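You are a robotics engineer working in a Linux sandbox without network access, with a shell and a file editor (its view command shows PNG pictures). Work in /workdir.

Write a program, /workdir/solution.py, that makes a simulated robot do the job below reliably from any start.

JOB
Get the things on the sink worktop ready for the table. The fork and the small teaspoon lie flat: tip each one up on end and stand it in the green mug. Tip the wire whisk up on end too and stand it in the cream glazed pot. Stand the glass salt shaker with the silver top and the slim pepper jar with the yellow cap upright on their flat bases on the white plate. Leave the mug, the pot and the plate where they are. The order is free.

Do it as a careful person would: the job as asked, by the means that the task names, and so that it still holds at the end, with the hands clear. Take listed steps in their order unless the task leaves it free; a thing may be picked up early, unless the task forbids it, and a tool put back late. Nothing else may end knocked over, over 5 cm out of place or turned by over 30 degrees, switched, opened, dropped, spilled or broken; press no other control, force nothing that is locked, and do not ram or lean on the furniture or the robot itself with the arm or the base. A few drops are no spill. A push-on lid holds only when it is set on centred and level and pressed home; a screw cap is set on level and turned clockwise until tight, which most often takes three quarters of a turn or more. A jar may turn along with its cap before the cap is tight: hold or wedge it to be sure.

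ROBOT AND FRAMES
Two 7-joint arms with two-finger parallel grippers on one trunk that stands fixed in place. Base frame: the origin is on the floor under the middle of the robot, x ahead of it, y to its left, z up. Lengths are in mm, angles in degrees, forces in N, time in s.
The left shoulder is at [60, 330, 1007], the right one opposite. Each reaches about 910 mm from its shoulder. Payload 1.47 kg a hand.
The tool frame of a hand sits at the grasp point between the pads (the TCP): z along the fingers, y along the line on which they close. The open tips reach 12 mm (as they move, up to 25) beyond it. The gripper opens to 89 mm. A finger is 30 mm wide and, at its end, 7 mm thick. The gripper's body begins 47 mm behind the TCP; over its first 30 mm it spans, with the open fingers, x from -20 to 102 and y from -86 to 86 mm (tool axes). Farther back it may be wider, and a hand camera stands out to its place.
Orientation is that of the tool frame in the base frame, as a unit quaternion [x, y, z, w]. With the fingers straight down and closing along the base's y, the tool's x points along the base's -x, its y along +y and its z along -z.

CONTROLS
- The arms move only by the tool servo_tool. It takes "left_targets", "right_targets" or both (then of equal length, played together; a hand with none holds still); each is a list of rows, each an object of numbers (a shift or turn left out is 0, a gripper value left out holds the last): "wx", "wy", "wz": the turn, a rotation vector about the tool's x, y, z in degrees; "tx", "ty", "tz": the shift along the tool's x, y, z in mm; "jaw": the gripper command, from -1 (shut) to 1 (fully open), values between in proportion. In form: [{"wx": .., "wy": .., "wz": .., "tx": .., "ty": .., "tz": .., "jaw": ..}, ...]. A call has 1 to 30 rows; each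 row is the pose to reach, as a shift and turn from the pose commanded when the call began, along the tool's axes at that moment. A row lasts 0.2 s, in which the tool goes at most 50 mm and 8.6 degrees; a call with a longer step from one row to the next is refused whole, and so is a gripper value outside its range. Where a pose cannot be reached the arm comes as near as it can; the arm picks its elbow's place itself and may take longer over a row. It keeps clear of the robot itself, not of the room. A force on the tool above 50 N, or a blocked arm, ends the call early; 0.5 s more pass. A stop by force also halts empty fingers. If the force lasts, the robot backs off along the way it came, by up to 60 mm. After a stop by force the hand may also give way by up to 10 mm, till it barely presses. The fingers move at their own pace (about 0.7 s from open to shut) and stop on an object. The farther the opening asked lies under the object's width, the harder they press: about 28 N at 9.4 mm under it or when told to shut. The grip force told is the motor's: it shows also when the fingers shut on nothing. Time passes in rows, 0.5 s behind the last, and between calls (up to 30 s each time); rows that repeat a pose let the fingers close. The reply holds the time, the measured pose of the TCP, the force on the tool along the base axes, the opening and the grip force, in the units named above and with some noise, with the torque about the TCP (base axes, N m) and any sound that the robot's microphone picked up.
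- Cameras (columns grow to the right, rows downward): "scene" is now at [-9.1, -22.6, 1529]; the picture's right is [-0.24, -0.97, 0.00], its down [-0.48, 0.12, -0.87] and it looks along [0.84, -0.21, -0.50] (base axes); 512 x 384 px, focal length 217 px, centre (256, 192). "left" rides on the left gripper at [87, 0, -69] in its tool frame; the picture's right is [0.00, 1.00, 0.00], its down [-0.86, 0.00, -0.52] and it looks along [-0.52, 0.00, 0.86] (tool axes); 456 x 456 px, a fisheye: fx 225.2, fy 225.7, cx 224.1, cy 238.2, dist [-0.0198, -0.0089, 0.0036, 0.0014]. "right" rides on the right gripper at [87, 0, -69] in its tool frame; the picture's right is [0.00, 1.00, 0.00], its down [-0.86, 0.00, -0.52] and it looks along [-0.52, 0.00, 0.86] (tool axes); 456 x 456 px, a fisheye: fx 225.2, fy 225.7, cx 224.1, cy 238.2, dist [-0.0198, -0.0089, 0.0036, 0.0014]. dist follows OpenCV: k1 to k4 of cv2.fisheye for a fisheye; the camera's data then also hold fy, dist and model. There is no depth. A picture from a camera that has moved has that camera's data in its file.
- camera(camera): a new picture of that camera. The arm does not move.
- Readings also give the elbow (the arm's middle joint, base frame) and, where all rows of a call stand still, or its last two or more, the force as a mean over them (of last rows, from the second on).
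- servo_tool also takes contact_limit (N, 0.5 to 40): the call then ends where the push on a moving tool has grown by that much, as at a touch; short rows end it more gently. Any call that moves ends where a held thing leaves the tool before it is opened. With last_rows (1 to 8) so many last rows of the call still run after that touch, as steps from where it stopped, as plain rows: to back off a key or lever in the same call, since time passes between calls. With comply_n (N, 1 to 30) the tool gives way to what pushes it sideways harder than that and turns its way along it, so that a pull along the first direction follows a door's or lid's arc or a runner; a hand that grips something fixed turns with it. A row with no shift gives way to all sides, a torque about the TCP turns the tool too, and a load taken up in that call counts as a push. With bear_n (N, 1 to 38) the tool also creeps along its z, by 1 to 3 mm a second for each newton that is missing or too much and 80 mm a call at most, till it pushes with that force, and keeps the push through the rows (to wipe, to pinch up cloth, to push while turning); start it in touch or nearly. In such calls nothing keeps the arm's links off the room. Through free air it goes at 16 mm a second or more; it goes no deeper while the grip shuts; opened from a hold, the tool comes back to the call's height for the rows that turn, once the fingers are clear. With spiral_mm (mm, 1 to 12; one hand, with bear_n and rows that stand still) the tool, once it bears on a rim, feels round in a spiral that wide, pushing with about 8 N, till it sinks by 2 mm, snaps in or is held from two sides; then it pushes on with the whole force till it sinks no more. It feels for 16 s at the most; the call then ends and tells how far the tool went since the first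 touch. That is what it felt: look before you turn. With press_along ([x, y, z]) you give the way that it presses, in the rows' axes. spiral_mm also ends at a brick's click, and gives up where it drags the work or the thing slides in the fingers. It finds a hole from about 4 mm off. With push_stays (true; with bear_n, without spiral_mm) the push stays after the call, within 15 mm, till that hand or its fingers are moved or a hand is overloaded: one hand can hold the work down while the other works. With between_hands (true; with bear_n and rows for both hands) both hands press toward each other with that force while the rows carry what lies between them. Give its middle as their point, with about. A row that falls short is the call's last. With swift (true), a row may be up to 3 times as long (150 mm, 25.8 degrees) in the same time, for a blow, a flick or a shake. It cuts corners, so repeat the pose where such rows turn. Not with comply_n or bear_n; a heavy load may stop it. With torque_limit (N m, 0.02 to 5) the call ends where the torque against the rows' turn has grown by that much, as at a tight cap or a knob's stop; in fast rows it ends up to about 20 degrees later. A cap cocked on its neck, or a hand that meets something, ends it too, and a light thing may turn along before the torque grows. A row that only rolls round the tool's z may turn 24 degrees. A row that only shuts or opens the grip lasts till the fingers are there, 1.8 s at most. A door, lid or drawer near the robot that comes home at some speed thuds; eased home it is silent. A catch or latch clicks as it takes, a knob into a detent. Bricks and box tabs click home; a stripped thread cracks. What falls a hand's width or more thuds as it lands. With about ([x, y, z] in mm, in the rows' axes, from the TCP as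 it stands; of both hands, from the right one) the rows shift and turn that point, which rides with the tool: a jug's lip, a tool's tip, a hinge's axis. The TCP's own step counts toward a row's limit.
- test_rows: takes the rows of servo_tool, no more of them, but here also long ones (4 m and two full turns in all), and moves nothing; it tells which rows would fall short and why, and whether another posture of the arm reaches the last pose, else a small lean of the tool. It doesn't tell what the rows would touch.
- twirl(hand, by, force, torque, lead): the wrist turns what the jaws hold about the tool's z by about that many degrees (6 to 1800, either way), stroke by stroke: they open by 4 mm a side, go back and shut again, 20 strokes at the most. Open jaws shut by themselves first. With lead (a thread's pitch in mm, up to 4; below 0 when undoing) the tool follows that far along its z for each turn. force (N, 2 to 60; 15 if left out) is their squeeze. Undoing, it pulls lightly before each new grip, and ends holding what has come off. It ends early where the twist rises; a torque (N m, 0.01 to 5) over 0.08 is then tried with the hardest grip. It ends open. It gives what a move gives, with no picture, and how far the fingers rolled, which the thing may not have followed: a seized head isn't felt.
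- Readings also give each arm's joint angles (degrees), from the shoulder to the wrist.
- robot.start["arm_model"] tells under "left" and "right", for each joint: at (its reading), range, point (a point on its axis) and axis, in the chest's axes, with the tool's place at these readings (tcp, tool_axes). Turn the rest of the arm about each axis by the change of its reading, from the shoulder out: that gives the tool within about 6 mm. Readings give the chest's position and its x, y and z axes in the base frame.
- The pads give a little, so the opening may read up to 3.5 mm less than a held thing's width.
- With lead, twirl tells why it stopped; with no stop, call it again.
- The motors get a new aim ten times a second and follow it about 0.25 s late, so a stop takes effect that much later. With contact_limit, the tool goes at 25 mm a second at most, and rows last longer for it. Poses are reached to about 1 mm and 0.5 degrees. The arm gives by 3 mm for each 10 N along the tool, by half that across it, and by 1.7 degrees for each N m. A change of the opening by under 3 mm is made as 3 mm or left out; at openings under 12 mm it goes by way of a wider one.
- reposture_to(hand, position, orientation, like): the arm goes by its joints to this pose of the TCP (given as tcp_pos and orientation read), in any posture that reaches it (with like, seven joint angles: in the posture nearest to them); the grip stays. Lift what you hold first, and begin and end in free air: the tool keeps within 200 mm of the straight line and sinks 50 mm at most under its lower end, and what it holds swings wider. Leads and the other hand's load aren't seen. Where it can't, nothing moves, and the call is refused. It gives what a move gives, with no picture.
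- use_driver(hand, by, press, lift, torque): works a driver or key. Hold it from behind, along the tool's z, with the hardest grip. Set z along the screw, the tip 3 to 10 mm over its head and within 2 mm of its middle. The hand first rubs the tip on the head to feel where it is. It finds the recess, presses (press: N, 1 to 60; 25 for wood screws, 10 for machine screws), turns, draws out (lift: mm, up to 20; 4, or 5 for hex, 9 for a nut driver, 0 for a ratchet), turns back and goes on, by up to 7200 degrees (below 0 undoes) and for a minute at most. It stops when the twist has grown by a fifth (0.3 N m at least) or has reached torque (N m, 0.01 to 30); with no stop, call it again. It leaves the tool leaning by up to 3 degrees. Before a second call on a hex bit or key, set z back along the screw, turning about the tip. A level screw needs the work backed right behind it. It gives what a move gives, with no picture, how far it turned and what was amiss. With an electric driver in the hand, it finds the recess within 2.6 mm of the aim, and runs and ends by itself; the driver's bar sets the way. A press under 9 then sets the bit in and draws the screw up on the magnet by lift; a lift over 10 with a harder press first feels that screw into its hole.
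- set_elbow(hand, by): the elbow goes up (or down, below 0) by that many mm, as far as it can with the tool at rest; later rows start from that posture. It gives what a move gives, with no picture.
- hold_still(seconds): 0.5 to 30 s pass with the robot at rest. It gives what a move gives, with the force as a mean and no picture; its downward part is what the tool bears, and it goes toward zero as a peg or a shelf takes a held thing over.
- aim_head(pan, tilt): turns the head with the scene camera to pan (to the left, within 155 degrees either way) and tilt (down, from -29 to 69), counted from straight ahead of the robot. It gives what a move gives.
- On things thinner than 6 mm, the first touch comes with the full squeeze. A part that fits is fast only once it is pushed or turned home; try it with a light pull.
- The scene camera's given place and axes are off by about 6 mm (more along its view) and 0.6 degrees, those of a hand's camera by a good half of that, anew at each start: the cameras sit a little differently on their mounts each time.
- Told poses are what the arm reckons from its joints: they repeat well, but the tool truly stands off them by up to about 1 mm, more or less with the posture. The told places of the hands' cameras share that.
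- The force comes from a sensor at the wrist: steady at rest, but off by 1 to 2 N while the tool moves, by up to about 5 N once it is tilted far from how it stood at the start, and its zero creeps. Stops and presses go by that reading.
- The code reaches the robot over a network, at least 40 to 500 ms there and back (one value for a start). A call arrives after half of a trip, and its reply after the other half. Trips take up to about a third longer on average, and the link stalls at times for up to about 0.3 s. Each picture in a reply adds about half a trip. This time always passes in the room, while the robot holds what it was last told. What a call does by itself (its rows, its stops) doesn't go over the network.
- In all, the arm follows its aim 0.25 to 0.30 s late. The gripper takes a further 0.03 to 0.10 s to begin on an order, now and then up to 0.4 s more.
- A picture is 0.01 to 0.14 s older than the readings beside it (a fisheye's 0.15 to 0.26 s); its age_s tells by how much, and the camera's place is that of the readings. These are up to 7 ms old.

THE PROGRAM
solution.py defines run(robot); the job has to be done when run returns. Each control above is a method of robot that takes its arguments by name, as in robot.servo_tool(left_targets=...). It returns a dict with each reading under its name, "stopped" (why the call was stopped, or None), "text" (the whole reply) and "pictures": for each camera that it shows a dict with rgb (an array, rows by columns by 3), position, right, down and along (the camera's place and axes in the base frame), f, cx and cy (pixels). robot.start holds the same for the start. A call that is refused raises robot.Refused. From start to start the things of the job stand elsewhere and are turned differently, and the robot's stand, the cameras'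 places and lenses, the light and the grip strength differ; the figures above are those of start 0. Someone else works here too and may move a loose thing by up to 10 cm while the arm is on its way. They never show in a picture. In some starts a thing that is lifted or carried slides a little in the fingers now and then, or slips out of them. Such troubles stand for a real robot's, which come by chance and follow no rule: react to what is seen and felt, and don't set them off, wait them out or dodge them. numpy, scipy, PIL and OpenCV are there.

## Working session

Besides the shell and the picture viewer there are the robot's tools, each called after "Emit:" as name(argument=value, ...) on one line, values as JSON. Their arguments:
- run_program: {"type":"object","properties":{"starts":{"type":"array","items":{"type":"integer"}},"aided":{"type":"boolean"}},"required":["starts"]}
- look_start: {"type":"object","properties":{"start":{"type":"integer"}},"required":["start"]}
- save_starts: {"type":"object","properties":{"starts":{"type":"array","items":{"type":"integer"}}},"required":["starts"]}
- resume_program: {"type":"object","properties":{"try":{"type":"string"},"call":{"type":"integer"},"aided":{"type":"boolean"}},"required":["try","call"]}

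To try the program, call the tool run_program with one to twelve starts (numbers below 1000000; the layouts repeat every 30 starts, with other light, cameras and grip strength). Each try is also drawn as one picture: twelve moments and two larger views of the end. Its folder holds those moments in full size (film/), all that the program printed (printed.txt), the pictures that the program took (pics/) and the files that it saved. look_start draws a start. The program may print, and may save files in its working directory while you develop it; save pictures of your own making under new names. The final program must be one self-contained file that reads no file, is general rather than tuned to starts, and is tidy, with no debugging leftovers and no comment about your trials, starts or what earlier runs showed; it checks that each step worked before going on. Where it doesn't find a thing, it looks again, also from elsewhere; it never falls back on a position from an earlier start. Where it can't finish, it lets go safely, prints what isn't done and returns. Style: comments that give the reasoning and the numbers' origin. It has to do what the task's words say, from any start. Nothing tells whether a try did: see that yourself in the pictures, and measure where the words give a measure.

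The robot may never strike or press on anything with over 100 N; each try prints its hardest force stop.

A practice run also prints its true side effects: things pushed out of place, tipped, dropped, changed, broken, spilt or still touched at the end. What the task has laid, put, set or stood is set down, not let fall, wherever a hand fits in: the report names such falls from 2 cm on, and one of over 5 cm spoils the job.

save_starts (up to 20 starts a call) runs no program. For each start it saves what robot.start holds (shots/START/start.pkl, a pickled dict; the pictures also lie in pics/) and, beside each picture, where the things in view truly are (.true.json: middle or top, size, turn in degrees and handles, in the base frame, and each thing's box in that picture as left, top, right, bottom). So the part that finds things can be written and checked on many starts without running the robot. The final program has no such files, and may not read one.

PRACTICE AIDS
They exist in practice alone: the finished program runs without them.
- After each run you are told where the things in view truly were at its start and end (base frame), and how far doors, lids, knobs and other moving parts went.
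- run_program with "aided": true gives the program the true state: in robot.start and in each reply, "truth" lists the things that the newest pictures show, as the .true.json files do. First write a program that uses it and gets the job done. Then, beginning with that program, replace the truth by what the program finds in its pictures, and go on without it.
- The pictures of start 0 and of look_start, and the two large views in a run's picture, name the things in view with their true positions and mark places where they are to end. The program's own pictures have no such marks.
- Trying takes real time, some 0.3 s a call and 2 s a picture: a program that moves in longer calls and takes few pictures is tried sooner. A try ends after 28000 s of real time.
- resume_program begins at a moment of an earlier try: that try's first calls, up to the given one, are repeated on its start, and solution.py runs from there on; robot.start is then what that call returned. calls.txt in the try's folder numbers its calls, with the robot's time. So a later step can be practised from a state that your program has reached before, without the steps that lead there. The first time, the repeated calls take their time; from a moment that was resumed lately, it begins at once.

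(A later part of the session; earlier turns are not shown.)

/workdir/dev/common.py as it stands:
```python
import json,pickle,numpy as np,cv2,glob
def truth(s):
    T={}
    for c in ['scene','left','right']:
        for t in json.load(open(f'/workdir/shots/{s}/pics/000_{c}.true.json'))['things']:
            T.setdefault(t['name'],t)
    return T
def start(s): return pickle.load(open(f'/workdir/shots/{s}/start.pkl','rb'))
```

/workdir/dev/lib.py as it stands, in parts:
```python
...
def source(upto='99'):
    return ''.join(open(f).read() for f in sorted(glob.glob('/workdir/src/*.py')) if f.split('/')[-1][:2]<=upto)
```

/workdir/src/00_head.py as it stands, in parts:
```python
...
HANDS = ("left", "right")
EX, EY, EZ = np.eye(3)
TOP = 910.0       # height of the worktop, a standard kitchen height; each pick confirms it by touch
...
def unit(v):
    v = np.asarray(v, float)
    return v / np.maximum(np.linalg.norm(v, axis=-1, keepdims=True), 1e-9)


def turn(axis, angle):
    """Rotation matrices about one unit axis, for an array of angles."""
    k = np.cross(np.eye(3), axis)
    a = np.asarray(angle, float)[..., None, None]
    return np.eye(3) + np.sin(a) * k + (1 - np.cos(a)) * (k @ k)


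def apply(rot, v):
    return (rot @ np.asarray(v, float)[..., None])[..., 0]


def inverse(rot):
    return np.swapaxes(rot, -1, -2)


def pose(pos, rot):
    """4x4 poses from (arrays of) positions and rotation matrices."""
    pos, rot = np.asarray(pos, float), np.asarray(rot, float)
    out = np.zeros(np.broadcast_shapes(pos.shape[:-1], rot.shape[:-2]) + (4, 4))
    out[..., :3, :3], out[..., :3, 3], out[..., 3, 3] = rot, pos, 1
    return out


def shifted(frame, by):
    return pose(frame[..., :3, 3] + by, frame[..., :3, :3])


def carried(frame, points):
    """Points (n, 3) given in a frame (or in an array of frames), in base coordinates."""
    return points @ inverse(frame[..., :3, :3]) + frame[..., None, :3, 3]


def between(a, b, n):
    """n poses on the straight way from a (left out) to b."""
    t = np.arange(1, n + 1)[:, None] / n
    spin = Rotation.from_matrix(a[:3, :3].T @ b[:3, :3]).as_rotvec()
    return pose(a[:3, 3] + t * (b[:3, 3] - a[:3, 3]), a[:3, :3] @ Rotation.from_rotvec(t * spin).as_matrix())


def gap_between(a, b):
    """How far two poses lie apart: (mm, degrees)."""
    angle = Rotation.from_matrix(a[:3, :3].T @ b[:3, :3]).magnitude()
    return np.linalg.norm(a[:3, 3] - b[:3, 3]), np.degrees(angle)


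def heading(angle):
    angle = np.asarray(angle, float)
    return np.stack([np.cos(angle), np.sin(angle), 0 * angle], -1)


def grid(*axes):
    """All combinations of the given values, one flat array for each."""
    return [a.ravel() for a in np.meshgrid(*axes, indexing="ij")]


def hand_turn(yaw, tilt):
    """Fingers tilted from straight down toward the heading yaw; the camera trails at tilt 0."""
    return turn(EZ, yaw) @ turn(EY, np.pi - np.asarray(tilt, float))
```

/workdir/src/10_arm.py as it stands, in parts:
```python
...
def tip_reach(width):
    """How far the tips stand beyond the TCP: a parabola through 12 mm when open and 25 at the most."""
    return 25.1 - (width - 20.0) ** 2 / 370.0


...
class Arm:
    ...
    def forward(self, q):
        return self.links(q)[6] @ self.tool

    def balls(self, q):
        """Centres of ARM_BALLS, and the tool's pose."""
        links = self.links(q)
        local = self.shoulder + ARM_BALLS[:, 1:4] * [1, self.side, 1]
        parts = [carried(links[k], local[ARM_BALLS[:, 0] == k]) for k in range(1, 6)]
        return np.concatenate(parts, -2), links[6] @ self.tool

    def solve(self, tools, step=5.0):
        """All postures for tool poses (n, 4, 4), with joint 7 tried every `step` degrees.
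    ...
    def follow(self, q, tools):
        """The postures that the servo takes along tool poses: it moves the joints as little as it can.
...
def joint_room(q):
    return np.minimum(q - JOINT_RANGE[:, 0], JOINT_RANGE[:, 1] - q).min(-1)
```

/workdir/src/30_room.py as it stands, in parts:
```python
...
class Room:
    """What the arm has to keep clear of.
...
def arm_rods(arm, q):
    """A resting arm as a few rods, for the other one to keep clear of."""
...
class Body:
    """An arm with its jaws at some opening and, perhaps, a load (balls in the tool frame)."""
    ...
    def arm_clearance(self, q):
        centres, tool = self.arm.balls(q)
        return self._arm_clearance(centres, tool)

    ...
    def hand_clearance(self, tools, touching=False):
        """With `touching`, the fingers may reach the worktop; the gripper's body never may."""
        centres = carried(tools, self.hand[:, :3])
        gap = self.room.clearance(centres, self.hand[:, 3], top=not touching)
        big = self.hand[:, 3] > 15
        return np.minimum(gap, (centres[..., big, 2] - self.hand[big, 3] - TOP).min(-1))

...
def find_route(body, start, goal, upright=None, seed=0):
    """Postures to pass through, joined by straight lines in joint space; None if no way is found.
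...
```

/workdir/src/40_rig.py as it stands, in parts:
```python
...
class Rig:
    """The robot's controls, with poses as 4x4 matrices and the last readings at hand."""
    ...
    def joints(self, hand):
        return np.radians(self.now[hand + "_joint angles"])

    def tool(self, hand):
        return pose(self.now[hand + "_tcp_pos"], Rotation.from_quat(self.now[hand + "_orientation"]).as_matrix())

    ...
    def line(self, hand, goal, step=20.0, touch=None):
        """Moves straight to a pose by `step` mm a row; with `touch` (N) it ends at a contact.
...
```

View /workdir/pics/a.png

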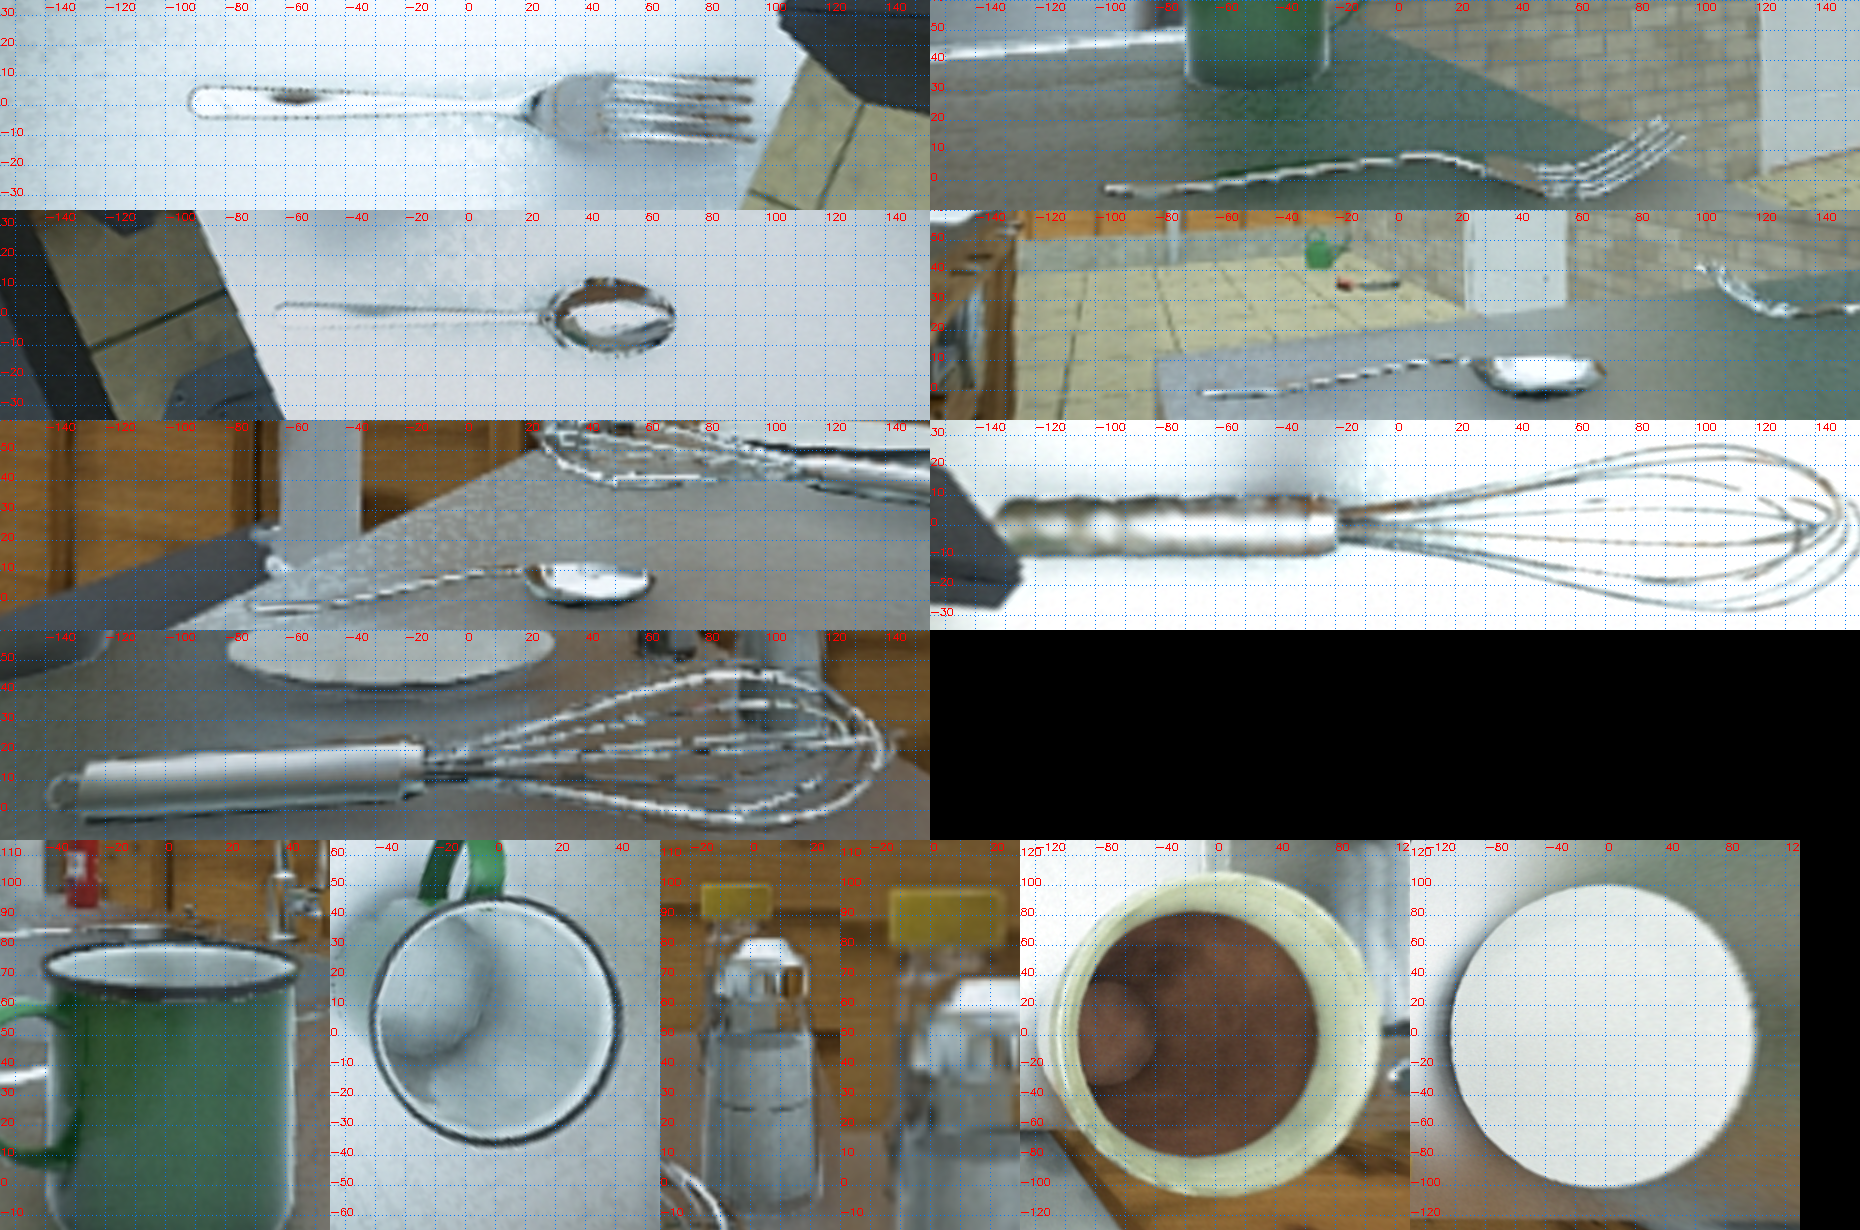

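```bash
cd /workdir/src; cat > 20_things.py <<'E'
# --------------------------------------------------------------------------- the things

class Vessel:
    """Mug, pot or plate: round, with its outer and inner radius, its rim's and its floor's height."""

    def __init__(self, name, outer, inner, rim, floor):
        self.name, self.outer, self.inner, self.rim, self.floor = name, outer, inner, TOP + rim, TOP + floor


class Item:
    """A loose thing, described as it lies: x runs to the end that will be its foot, z is up.

    The profile's rows are x, half the width there, and the height of the centre line.
    """

    def __init__(self, name, vessel, profile, grips, thick, round_=False, stands=False):
        self.name, self.vessel, self.grips, self.thick = name, vessel, grips, thick
        self.round, self.stands = round_, stands
        self.profile = np.array(profile, float)
        self.ends = self.profile[[0, -1], 0]
        # The line on which it stands runs from the foot to the point 80 mm up, where it meets a mug's rim.
        self.foot = self.centre_line(self.ends[1])
        self.up = unit(self.centre_line(self.ends[1] - 80) - self.foot)
        x = np.linspace(self.ends[0] + 6, self.ends[1] - 6, int(np.ptp(self.ends) / 22) + 2)
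        self.balls = np.c_[self.centre_line(x), np.maximum(self.half_width(x), 6)]

    def half_width(self, x):
        return np.interp(x, self.profile[:, 0], self.profile[:, 1])

    def centre_line(self, x):
        x = np.asarray(x, float)
        return np.stack([x, 0 * x, np.interp(x, self.profile[:, 0], self.profile[:, 2])], -1)

    def skin(self):
        """Points on its surface: both edges of a flat thing, rings round a round one."""
        x = np.linspace(*self.ends, 40)
        angle = np.arange(0, 2 * np.pi, np.pi / 4 if self.round else np.pi)
        ring = np.stack([0 * angle, np.cos(angle), np.sin(angle)], -1)
        return (self.centre_line(x)[:, None] + self.half_width(x)[:, None, None] * ring).reshape(-1, 3)

    def rods(self, frame):
        """The thing as an obstacle: a rod for each third of its length."""
        cuts = np.linspace(*self.ends, 4)
        rods = []
        for a, b in zip(cuts[:-1], cuts[1:]):
            radius = self.half_width(np.linspace(a, b, 6)).max()
            inset = 0.4 * radius
            ends = carried(frame, self.centre_line([a + inset, b - inset]))
            rods.append(np.r_[ends.ravel(), radius])
        return rods


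# All sizes were measured in close pictures from above and from the side.
MUG = Vessel("mug", outer=43, inner=39, rim=80, floor=7)
POT = Vessel("pot", outer=107, inner=84, rim=215, floor=10)
PLATE = Vessel("plate", outer=101, inner=58, rim=20, floor=6)
# Cutlery and whisk go in head first, held near the handle's end, so the hand stays above the rim.
SPOON = Item("teaspoon", MUG, [(-70, 3, 1.5), (-66, 4.5, 1.5), (-45, 4, 2), (-20, 3.2, 7), (10, 2.2, 13), (24, 2.2, 13),
                               (28, 5, 12), (35, 11, 11), (48, 14, 10), (60, 11.5, 10), (67, 6, 10), (70, 0, 10)],
             grips=(-36, -46), thick=7)
FORK = Item("fork", MUG, [(-97, 3, 3), (-92, 5.5, 2), (-60, 5, 4), (-20, 3.3, 9), (5, 2.5, 13), (15, 3.5, 12),
                          (25, 8, 10), (33, 11.5, 7), (50, 12.3, 2), (65, 12, 2), (80, 11.6, 10), (97, 11, 22)],
            grips=(-48, -32, -62), thick=9)
WHISK = Item("whisk", POT, [(-145, 4, 9.5), (-134, 4, 10), (-133, 10.3, 10), (-19, 10.3, 17.6), (-18, 4, 17.7),
                            (10, 8, 19.5), (40, 17, 21.5), (70, 24, 23.5), (95, 27, 25), (120, 24, 26.7),
                            (138, 13, 28), (145, 0, 28.4)],
             grips=(-108, -118, -98), thick=21, round_=True)
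SALT = Item("salt shaker", PLATE, [(-44, 5, 17), (-40, 11, 17), (-34, 15, 17.5), (-22, 15, 18), (-10, 17.5, 18.5),
                                   (20, 20, 20), (44, 21, 21)],
            grips=(-18,), thick=35, round_=True, stands=True)
PEPPER = Item("pepper jar", PLATE, [(-52, 19.5, 21.5), (-34, 19.5, 21.5), (-33, 17, 21.5), (-28, 17, 21.5),
                                    (-22, 21.5, 21.5), (51, 21.5, 21.5)],
              grips=(-14,), thick=43, round_=True, stands=True)
ITEMS = (SPOON, FORK, WHISK, SALT, PEPPER)
VESSELS = (MUG, POT, PLATE)


def lying(xy, yaw, z=TOP):
    """The frame of a thing that lies flat with its foot toward yaw."""
    xy = np.asarray(xy, float)
    return pose(np.concatenate([xy, z + 0 * xy[..., :1]], -1), turn(EZ, yaw))


def erect(item, yaw):
    """Rotations that stand a thing on its foot; what was its upper side then looks away from yaw."""
    return turn(EZ, yaw) @ turn(EY, np.arctan2(-item.up[0], item.up[2]) * -1 + np.pi) @ np.diag([-1.0, -1, 1]) \
        if False else turn(EZ, np.asarray(yaw) + np.pi) @ turn(EY, np.arctan2(-item.up[0], item.up[2]))


def standing(item, xy, yaw=0.0, z=TOP):
    """The frame of a shaker that stands on its base at xy."""
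    xy, rot = np.asarray(xy, float), erect(item, yaw)
    return pose(np.concatenate([xy, z + 0 * xy[..., :1]], -1) - apply(rot, item.foot), rot)


def is_upright(item, frame):
    return (frame[:3, :3] @ item.up)[2] > 0.5


def foot_of(item, frame):
    return carried(frame, item.foot[None])[..., 0, :]


E
python3 - <<'E'
s=open('20_things.py').read()
a=s.index("    return turn(EZ, yaw) @ turn(EY, np.arctan2(-item.up[0], item.up[2]) * -1"); b=s.index("\n\n\ndef standing")
s=s[:a]+"    return turn(EZ, np.asarray(yaw) + np.pi) @ turn(EY, np.arctan2(-item.up[0], item.up[2]))"+s[b:]
open('20_things.py','w').write(s)
E
cat > 50_plan.py <<'E'
# --------------------------------------------------------------------------- choosing grips and places

HOVER = 75.0      # the hand waits this far over a grip: the tips are then above the tallest shaker
LIFT = 45.0       # a thing is lifted this far before it travels: 25 mm over the plate's rim
BACK_OFF = 55.0   # the open fingers draw back this far, which frees the thickest thing
LEAN = np.radians(20)   # enough that a utensil rests surely on the rim, too little for its foot to skid


class Scene:
    """Where things are believed to be."""

    def __init__(self, worktop):
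        self.worktop = worktop
        self.vessels = {}     # vessel -> xy of its middle
        self.items = {}       # item -> frame
        self.placed = set()   # items that are in or on their vessel

    def room(self, rig, hand, without=(), bare=None):
        """The obstacles for one arm; those `without` are left out, and of `bare` only the rim counts."""
        drums, rods = [], []
        for vessel, xy in self.vessels.items():
            if vessel in without:
                continue
            if vessel is bare:
                ring = np.r_[xy, vessel.rim] + heading(np.arange(13) * np.pi / 6) * (vessel.outer + vessel.inner) / 2
                half = (vessel.outer - vessel.inner) / 2
                rods += [np.r_[a - half * EZ, b - half * EZ, half + 1] for a, b in zip(ring[:-1], ring[1:])]
                drums.append((*xy, vessel.outer, vessel.rim - 2 * half - 8))
            else:
                drums.append((*xy, vessel.outer, vessel.rim))
            if vessel is MUG:    # its handle reaches 75 mm from the middle, to any side
                drums.append((*xy, 75, vessel.rim - 8))
        for item, frame in self.items.items():
            if item not in without:
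                rods += item.rods(frame)
        other = HANDS[hand == "left"]
        return Room(self.worktop, drums, rods + arm_rods(rig.arms[other], rig.joints(other)))


def opening_for(item):
    """13 mm of room on each side of the thing, less than the gap between cutlery laid side by side."""
    return item.thick + 26.0


def grips_for(item, upright):
    """Tool poses in the thing's frame, and what speaks against each."""
    reach = tip_reach(item.thick)
    if upright:
        tilt, x = grid(np.radians([0, 20, 35, 50, 65, 80, -20, -35, -50, -65]), item.grips)
        rot = inverse(erect(item, 0.0)) @ hand_turn(0.0, tilt)
        # The pads' middle lies some 14 mm behind the tips.
        return pose(item.centre_line(x) - rot[:, :, 2] * (reach - 14), rot), 0.5 * np.abs(tilt) + 0.2 * (tilt < 0)
    tilts = [15, 30, 45, 60, 0] if item.stands else [0, 12, 24, 36, -12, -24, -36]
    tilt, flip, rank = grid(np.radians(tilts), [0, 1], np.arange(len(item.grips)))
    rot = hand_turn(0.0, tilt) @ turn(EZ, np.pi * flip)
    # A thin handle is pinched with the tips' lower corner on the worktop, a thick one about its axis.
    x = np.array(item.grips, float)[rank]
    tip = item.centre_line(x) + rot[:, :, 2] * 12 * item.round
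    tip[:, 2] = np.maximum(tip[:, 2] * item.round, 15 * np.abs(np.sin(tilt)) + 3 * item.round)
    # Tilted pads hold less of a thin handle; with the camera over the handle's end the hand can come lower.
    cost = (0.6 if item.round else 3.0) * (tilt - np.radians(6)) ** 2 + 0.4 * flip + 0.15 * rank
    return pose(tip - rot[:, :, 2] * reach, rot), cost


def leaning_places(item, scene):
    """Frames in which a utensil has its foot on the vessel's floor and its handle just short of the rim."""
    vessel = item.vessel
    yaw, side = grid(np.radians(np.arange(0, 360, 15)), np.radians(np.arange(0, 360, 30)))
    toward = yaw + np.pi + side      # side 0 leans toward the hand
    rot = turn(EZ, toward) @ turn(EY, LEAN) @ turn(EZ, -toward) @ erect(item, yaw)
    skin = (item.skin() - item.foot) @ inverse(rot)
    rise = vessel.floor - skin[..., 2].min(1)
    inside = skin[..., 2] + rise[:, None] < vessel.rim + 2
    # Slide it toward the rim until 4 mm are left, about the error of the vessel's measured place.
    along = (skin * heading(toward)[:, None]).sum(-1)
    across = (skin * heading(toward + np.pi / 2)[:, None]).sum(-1)
    slack = np.sqrt(np.maximum((vessel.inner - 4) ** 2 - across ** 2, 0)) - along
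    slide = np.where(inside, slack, np.inf).min(1)
    foot = np.r_[scene.vessels[vessel], 0] + heading(toward) * slide[:, None] + rise[:, None] * EZ
    frames = pose(foot - apply(rot, item.foot), rot)
    # Flat cutlery rests best on its face; leaning on its edge it rolls over first.
    cost = (0.0 if item.round else 0.5) * np.abs(np.sin(side))
    for other in scene.placed:
        if other.vessel is vessel and other is not item:
            cost = cost + 0.15 * np.maximum(8 - way_down_gap(item, frames, other, scene.items[other]), 0)
    return frames, cost


def way_down_gap(item, frames, other, other_frame):
    """How near a thing comes to another while it is lowered into its place."""
    own, theirs = carried(frames, item.skin()), carried(other_frame, other.skin())
    d = own[:, :, None] - theirs
    d[..., 2] = np.maximum(d[..., 2], 0)     # on the way it passes through all higher places
    return np.linalg.norm(d, axis=-1).min((1, 2))


def plate_places(item, scene):
    """Frames in which a shaker stands on the plate's flat middle, with room for the other one."""
    # 30 mm from the middle the base stays 6 mm inside the flat, and two opposite shakers are 17 mm apart.
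    where, yaw = grid(np.radians(np.arange(0, 360, 45)), np.radians(np.arange(0, 360, 20)))
    xy = scene.vessels[PLATE] + 31 * heading(where)[:, :2]
    gap = np.full(len(xy), np.inf)
    for other, frame in scene.items.items():
        if other is not item and other.stands:
            gap = np.minimum(gap, np.linalg.norm(xy - foot_of(other, frame)[:2], axis=1) - 43)
    keep = gap > 10
    return standing(item, xy, yaw, PLATE.floor)[keep], 0.1 * np.maximum(20 - gap[keep], 0)


def places_for(item, scene):
    return plate_places(item, scene) if item.stands else leaning_places(item, scene)


def good_postures(body, tools, keep=3, step=7.5):
    """The best few postures for each tool pose: index of the pose, posture, and what speaks against it."""
    arm = body.arm
    # The point where joint 7's axis passes the wrist lies 76 mm from the wrist's centre, which reaches 646 mm.
    near = np.flatnonzero(np.linalg.norm(tools[:, :3, 3] - 247 * tools[:, :3, 2] - arm.shoulder, axis=1) < 722)
    index, q = arm.solve(tools[near], step)
    index = near[index]
    # Unfolded postures with the elbow up are the easiest to get into and out of.
    plain = (np.abs(q[:, 0]) < np.radians(110)) & (np.abs(q[:, 2]) < np.radians(120))
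    index, q = index[plain], q[plain]
    gap = body.arm_clearance(q) if len(q) else np.zeros(0)
    cost = (0.04 * np.maximum(30 - gap, 0) + 3 * np.maximum(np.radians(14) - joint_room(q), 0)
            + 0.12 * (q[:, 0] ** 2 + q[:, 2] ** 2) + 0.04 * q[:, 4] ** 2)
    order = np.lexsort((cost, index))
    order = order[gap[order] > 8]
    rank = np.arange(len(order)) - np.searchsorted(index[order], index[order])
    # Neighbours in cost are nearly the same posture, so every third is taken.
    order = order[(rank % 3 == 0) & (rank < 3 * keep)]
    return index[order], q[order], cost[order]


def straight_way(body, q, *tools):
    """The posture after straight moves through the tool poses, or None if the arm cannot make them."""
    for goal in tools:
        here = body.arm.forward(q)
        path = body.arm.follow(q, between(here, goal, int(gap_between(here, goal)[0] / 25) + 1))
        if path is None or body.arm_clearance(path).min() < 5:
            return None
        q = path[-1]
    return q


def load_of(item, grip):
    """The held thing's balls in the tool frame."""
    return np.c_[carried(np.linalg.inv(grip), item.balls[:, :3]), item.balls[:, 3]]


class Visit:
    """The hand comes down from `above` to `tool`, in the posture q at the top, and leaves by `away`."""

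    def __init__(self, body, frame, tool, above, away, q, cost):
        self.body, self.frame, self.tool, self.above, self.away = body, frame, tool, above, away
        self.q, self.cost = q, cost
        self._end = False

    def end_posture(self):
        if self._end is False:
            self._end = straight_way(self.body, self.q, self.tool, self.away)
        return self._end


def visits(body, frames, grips, cost, rise, away, most):
    """For each grip, the best visits to any of the frames; `away` gives the pose to leave by."""
    f, g = grid(np.arange(len(frames)), np.arange(len(grips)))
    tools = frames[f] @ grips[g]
    cost = np.broadcast_to(cost, (len(frames), len(grips))).ravel()
    reach = np.linalg.norm(tools[:, :3, 3] - 247 * tools[:, :3, 2] - body.arm.shoulder, axis=1)
    live = np.flatnonzero(reach < 722)
    gap = body.hand_clearance(tools[live], touching=True)
    live, gap = live[gap > 3], gap[gap > 3]
    for others in (away(tools[live]), shifted(tools[live], 0.3 * rise * EZ), shifted(tools[live], rise * EZ)):
        gap = np.minimum(gap, body.hand_clearance(others, touching=True))
    live, gap = live[gap > 3], gap[gap > 3]
    solvable = np.unique(body.arm.solve(tools[live], 10.0)[0])
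    live, gap = live[solvable], gap[solvable]
    index, q, total = good_postures(body, shifted(tools[live], rise * EZ))
    total = total + cost[live[index]] + 0.08 * np.maximum(15 - gap[index], 0)
    found = [[] for _ in grips]
    for k in np.argsort(total):
        n = live[index[k]]
        if len(found[g[n]]) < most:
            found[g[n]].append(Visit(body, frames[f[n]], tools[n], shifted(tools[n], rise * EZ), away(tools[n]),
                                     q[k], total[k]))
    return found


def picks(rig, scene, hand, item, frames, grips, cost=0.0):
    body = Body(rig.arms[hand], scene.room(rig, hand, without=[item]), opening_for(item))
    return visits(body, frames, grips, cost, HOVER, lambda t: shifted(t, LIFT * EZ), 40)


def settings(rig, scene, hand, item, frames, grips, cost, vessel):
    """Visits that set the thing down in the given frames: in its vessel, or (None) on the worktop."""
    deep = vessel in (MUG, POT)
    room = scene.room(rig, hand, without=[item], bare=vessel if deep else None)
    body = Body(rig.arms[hand], room, opening_for(item))
    rise = vessel.rim - vessel.floor + 22 if deep else LIFT
    return visits(body, frames, grips, cost[:, None], rise, lambda t: shifted(t, -BACK_OFF * t[..., :3, 2]), 80)


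def pairings(takes, puts, start):
    """(cost, grip's index, take, put) for the likeliest pairs with the same grip."""
    pairs = []
    for g, (some_takes, some_puts) in enumerate(zip(takes, puts)):
        if some_takes and some_puts:
            qa, qb = np.array([v.q for v in some_takes]), np.array([v.q for v in some_puts])
            first = [v.cost for v in some_takes] + 0.05 * np.linalg.norm(qa - start, axis=1)
            cost = first[:, None] + [v.cost for v in some_puts] + 0.25 * np.linalg.norm(qa[:, None] - qb, axis=-1)
            # The best put for each take and the other way round, so that one bad visit does not spoil all.
            chosen = {(a, b) for a, b in enumerate(cost.argmin(1))} | {(a, b) for b, a in enumerate(cost.argmin(0))}
            pairs += [(cost[a, b], g, some_takes[a], some_puts[b]) for a, b in chosen]
    return pairs


def carry_route(rig, scene, hand, item, grip, start, goal):
    body = Body(rig.arms[hand], scene.room(rig, hand, without=[item]), item.thick, load_of(item, grip))
    up = grip[:3, :3].T @ item.up
    level = item.stands and (rig.arms[hand].forward(start)[:3, :3] @ up)[2] > 0.95
    return find_route(body, start, goal, upright=up if level else None)


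class Plan:
    def __init__(self, hand, grip, take, put, vessel):
        self.hand, self.grip, self.take, self.put, self.vessel = hand, grip, take, put, vessel


def spins_of(item, frame):
    """The frames that look the same as this one: a standing shaker can be taken from any side."""
    if not is_upright(item, frame):
        return frame[None]
    foot = foot_of(item, frame)
    return standing(item, np.tile(foot[:2], (24, 1)), np.radians(np.arange(0, 360, 15)), foot[2])


def first_workable(rig, scene, item, grips, pairs, vessel):
    """The cheapest of the pairs (cost, grip's index, take, put, hand) that the arm can carry out."""
    routes_tried = 0
    for _, g, take, put, hand in sorted(pairs, key=lambda pair: pair[0])[:600]:
        if take.end_posture() is None or put.end_posture() is None:
            continue
        if carry_route(rig, scene, hand, item, grips[g], take.end_posture(), put.q) is not None:
            return Plan(hand, grips[g], take, put, vessel)
        routes_tried += 1
        if routes_tried > 5:
            break
    return None


def plan_transfer(rig, scene, item):
    """How to take a thing and set it in its place in one go; None if neither arm can."""
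    frame = scene.items[item]
    grips, grip_cost = grips_for(item, is_upright(item, frame))
    frames, place_cost = places_for(item, scene)
    pairs = []
    for hand in HANDS:
        takes = picks(rig, scene, hand, item, spins_of(item, frame), grips, grip_cost)
        usable = [g for g, some in enumerate(takes) if some]
        if usable:
            puts = settings(rig, scene, hand, item, frames, grips[usable], place_cost, item.vessel)
            found = pairings([takes[g] for g in usable], puts, rig.joints(hand))
            pairs += [(cost, usable[g], take, put, hand) for cost, g, take, put in found]
    return first_workable(rig, scene, item, grips, pairs, item.vessel)


E
cd ../dev; cat > truthscene.py <<'E'
NAMES={'teaspoon':SPOON,'fork':FORK,'whisk':WHISK,'salt shaker':SALT,'spice jar':PEPPER,'enamel mug':MUG,'glazed plant pot':POT,'side plate':PLATE}
CORNER={0:([455,-492],0),3:([450,-285],0),6:([458,-288],0)}
def true_place(t):
    k=NAMES[t['name']]; c=np.array(t.get('centre',t.get('top')))[:2]; a=np.radians(t['yaw'])
    if k is MUG: return c-15.5*heading(a)[:2]
    if k in VESSELS: return c
    if k.stands and t['tilt']<30: return standing(k,c,0.,t['foot_top_z'][0])
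    return lying(c,a)
def true_scene(truth,front):
    sc=Scene(pose([*front,TOP],np.eye(3)) if front else pose([335,180,TOP],turn(EZ,-np.pi/2)))
    for t in truth:
        if t['name'] in NAMES:
            k=NAMES[t['name']]; (sc.vessels if k in VESSELS else sc.items)[k]=true_place(t)
    return sc
E
cat > t_plan.py <<'E'
from common import *; import lib,time,sys; exec(lib.source('50')); exec(open('truthscene.py').read())
np.set_printoptions(precision=0,suppress=True,linewidth=170)
class R0:
    def __init__(s,d): s.start=d
for s in map(int,sys.argv[1:]):
    d=start(s); rig=Rig(R0(d)); sc=true_scene(truth(s).values(),CORNER.get(s,[None])[0])
    rig.now['left_joint angles']=[-20,-10,0,90,0,100,-90]; rig.now['right_joint angles']=[50,-10,0,75,0,125,-130]
    for it in ITEMS:
        t=time.time(); p=plan_transfer(rig,sc,it)
        if p is None: print(s,it.name,'NONE',round(time.time()-t,1)); del sc.items[it]; continue
        up=p.put.frame[:3,:3]@it.up; z=p.put.tool[:3,2]; g=p.grip
        print(s,it.name[:5],p.hand[0],'x%d tilt%d flip%d'%(g[0,3],np.degrees(np.arcsin(g[0,2])),g[1,1]<0),'cost %.1f %.1f'%(p.take.cost,p.put.cost),'yaw %d pitch %d lean to %d'%(np.degrees(np.arctan2(z[1],z[0])),np.degrees(np.arcsin(-z[2])),np.degrees(np.arctan2(up[1],up[0]))),np.degrees(p.take.q),np.degrees(p.put.q),'%.1fs'%(time.time()-t))
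        sc.items[it]=p.put.frame; sc.placed.add(it)
E
timeout 550 python3 t_plan.py 0 1 2 6 13 25 26
```

```text
0 teasp r x-51 tilt12 flip0 cost 0.6 0.1 yaw 29 pitch 31 lean to 29 [ -8.  -5.   3. 115.  13.  71.  80.] [ -0.  -2.  34. 119. -39.   5.  42.] 2.6s
0 fork r x-53 tilt12 flip0 cost 0.1 0.2 yaw 75 pitch -15 lean to -105 [  3.  14.  21.  93. -16.  80. -63.] [  21.   -4.  -11.  136.  118.   82. -138.] 4.2s
0 whisk r x-123 tilt24 flip0 cost 0.2 0.1 yaw 40 pitch 9 lean to 165 [ 25.  41.   3.  51. -23.  99. -63.] [ 15.  33.  26.  49.   1.  21. -33.] 1.8s
0 salt  r x-26 tilt57 flip1 cost 0.3 0.0 yaw -19 pitch 54 lean to 157 [  16.   26.   -2.   80.  -23.   45. -138.] [  -5.   48.   15.   51.  -31.   52. -145.] 1.2s
0 pepper jar NONE 0.1
1 teasp l x-56 tilt24 flip0 cost 0.6 0.0 yaw -15 pitch 3 lean to 165 [  51.  -12.  -28.  128.  -21.   41. -148.] [ 22.  36.  -7.  92.   2. -35.   2.] 1.8s
1 fork l x-62 tilt0 flip0 cost 0.3 0.6 yaw -14 pitch 2 lean to 45 [17. 41. 11. 52. -7. 88. 25.] [ 10.  51.   4.  60.  -4. -18.  18.] 1.5s
1 whisk r x-120 tilt12 flip0 cost 0.2 0.1 yaw 44 pitch -1 lean to 165 [  23.  -20.   24.  130.    1.   58. -145.] [  8.  31.   6.  50.  75.  32. -92.] 1.7s
1 salt  r x-28 tilt87 flip1 cost 0.0 0.0 yaw -59 pitch 89 lean to 121 [ -20.  -25.   29.  123.   12.   80. -115.] [   3.   19.   10.   82.   -3.   79. -108.] 1.5s
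1 peppe r x-23 tilt90 flip1 cost 0.0 0.2 yaw -19 pitch 90 lean to -20 [ -16.   -9.   22.  111.    3.   78. -145.] [  -2.   36.   20.   57.  -12.   89. -145.] 1.2s
2 teasp r x-46 tilt0 flip0 cost 0.3 0.0 yaw 45 pitch 19 lean to 44 [  44.   38.    8.   57.   -5.   86. -123.] [ 17.  50.  25.  54.  26.  11. -48.] 2.3s
2 fork l x-53 tilt12 flip0 cost 0.1 0.6 yaw -43 pitch 4 lean to -135 [21. 24.  4. 76.  3. 91. 25.] [  0.  33.  10.  88. -61. -39.  25.] 2.6s
2 whisk r x-115 tilt-11 flip0 cost 0.2 0.4 yaw -45 pitch -35 lean to 134 [ 21.  29.  20.  74. -18.  70.  42.] [  39.   39.  -11.   56. -121.   80.  102.] 1.6s
2 salt  r x-28 tilt87 flip1 cost 0.0 0.0 yaw -59 pitch 89 lean to 121 [  12.   -7.   24.  109.    3.   77. -115.] [   2.    3.   11.  103.   -1.   74. -108.] 0.6s
2 peppe r x-23 tilt70 flip1 cost 0.2 0.1 yaw -100 pitch 70 lean to -100 [  4. -16.  16. 117.  -8.  94. -40.] [ 14.   7.   0.  98. -18.  84. -63.] 1.2s
6 teasp r x-41 tilt12 flip0 cost 0.1 0.2 yaw 104 pitch 31 lean to 104 [ 33.  22.   8.  80. -12.  86. -48.] [ 31.  45.  16.  50.  46.  64. -78.] 3.2s
6 fork l x-53 tilt12 flip0 cost 0.1 0.4 yaw 74 pitch -12 lean to -74 [  7.  22.  28.  86.   0.  68. 123.] [ 31.  33.  23.  88. -95. 132. 108.] 3.8s
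6 whisk l x-123 tilt24 flip1 cost 0.6 0.0 yaw 10 pitch 9 lean to 135 [ 13.  24.   5.  82.  22.  69. -80.] [  12.   31.  -15.   50.  -23.   23. -132.] 1.7s
6 salt  l x-26 tilt52 flip1 cost 0.6 0.0 yaw -40 pitch 55 lean to -36 [ 21.  28.  29.  82.   6.  43. -35.] [ 16.  46.  11.  54.   4.  47. -20.] 1.2s
6 pepper jar NONE 0.0
13 teasp l x-36 tilt0 flip0 cost 0.1 0.3 yaw -14 pitch 19 lean to -15 [24. 12. -6. 96.  1. 73. 33.] [14. 55.  1. 48. -3.  6.  2.] 1.5s
13 fork l x-48 tilt0 flip0 cost 0.4 1.0 yaw 17 pitch -6 lean to 105 [17. 42. 11. 51. -7. 88. 25.] [  14.   37.    9.   74. -126.   49.  145.] 1.9s
13 whisk NONE 0.3
13 salt  r x-28 tilt87 flip1 cost 0.0 0.0 yaw -59 pitch 89 lean to 121 [  14.  -13.   23.  115.    5.   77. -100.] [  11.   28.   10.   69.   -5.   84. -100.] 1.4s
13 peppe r x-23 tilt70 flip1 cost 0.2 0.1 yaw -19 pitch 70 lean to -20 [  -6.  -30.   17.  132.  -11.   70. -108.] [   6.   27.   19.   77.  -24.   64. -130.] 1.1s
25 teasp l x-56 tilt24 flip0 cost 0.5 0.0 yaw -15 pitch 3 lean to 165 [ -2. -31.  17. 141.  35.  63. 100.] [ 24.  45. -16.  78.  -7. -29.  18.] 1.6s
25 fork l x-53 tilt12 flip0 cost 0.4 0.9 yaw -16 pitch 4 lean to 75 [ 19.  45.  18.  44.  -6. 102.  33.] [  3.  56.  15.  53. -18. -13.  25.] 1.5s
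25 whisk r x-108 tilt0 flip0 cost 0.1 0.5 yaw 17 pitch -13 lean to 135 [25. 43.  3. 47. -2. 90. 27.] [ 20.  36. -12.  61. -15. -21.   5.] 1.5s
25 salt  r x-28 tilt87 flip1 cost 0.1 0.0 yaw -59 pitch 89 lean to 121 [ -17.  -12.   39.  112.    8.   78. -115.] [   6.    6.    7.   99.   -1.   75. -108.] 1.5s
25 peppe r x-23 tilt90 flip1 cost 0.0 0.1 yaw 180 pitch 90 lean to 180 [ -9. -23.  17. 124.   7.  79.   5.] [ 4. 19.  9. 82. -3. 80. 13.] 1.2s
26 teaspoon NONE 0.0
26 fork l x-53 tilt12 flip0 cost 0.0 0.4 yaw -17 pitch 14 lean to 45 [21.  9.  2. 97.  8. 83. 40.] [16. 50.  3. 54. -9.  0. 25.] 1.9s
26 whisk r x-118 tilt0 flip0 cost 0.2 0.0 yaw 17 pitch -13 lean to 135 [16. 39. 11. 55. -7. 87. 35.] [  3.  34.   7.  62. -26. -21.   5.] 1.3s
26 salt  r x-28 tilt87 flip1 cost 0.0 0.0 yaw -37 pitch 89 lean to 144 [  -6.  -23.   22.  123.    9.   79. -138.] [  24.   14.  -28.   91.    7.   77. -145.] 1.3s
26 peppe r x-23 tilt70 flip1 cost 0.2 0.2 yaw -120 pitch 70 lean to -120 [ -1. -27.  12. 129. -14.  82. -78.] [ 39.  16. -43.  90.  -7.  87. -63.] 1.1s
```

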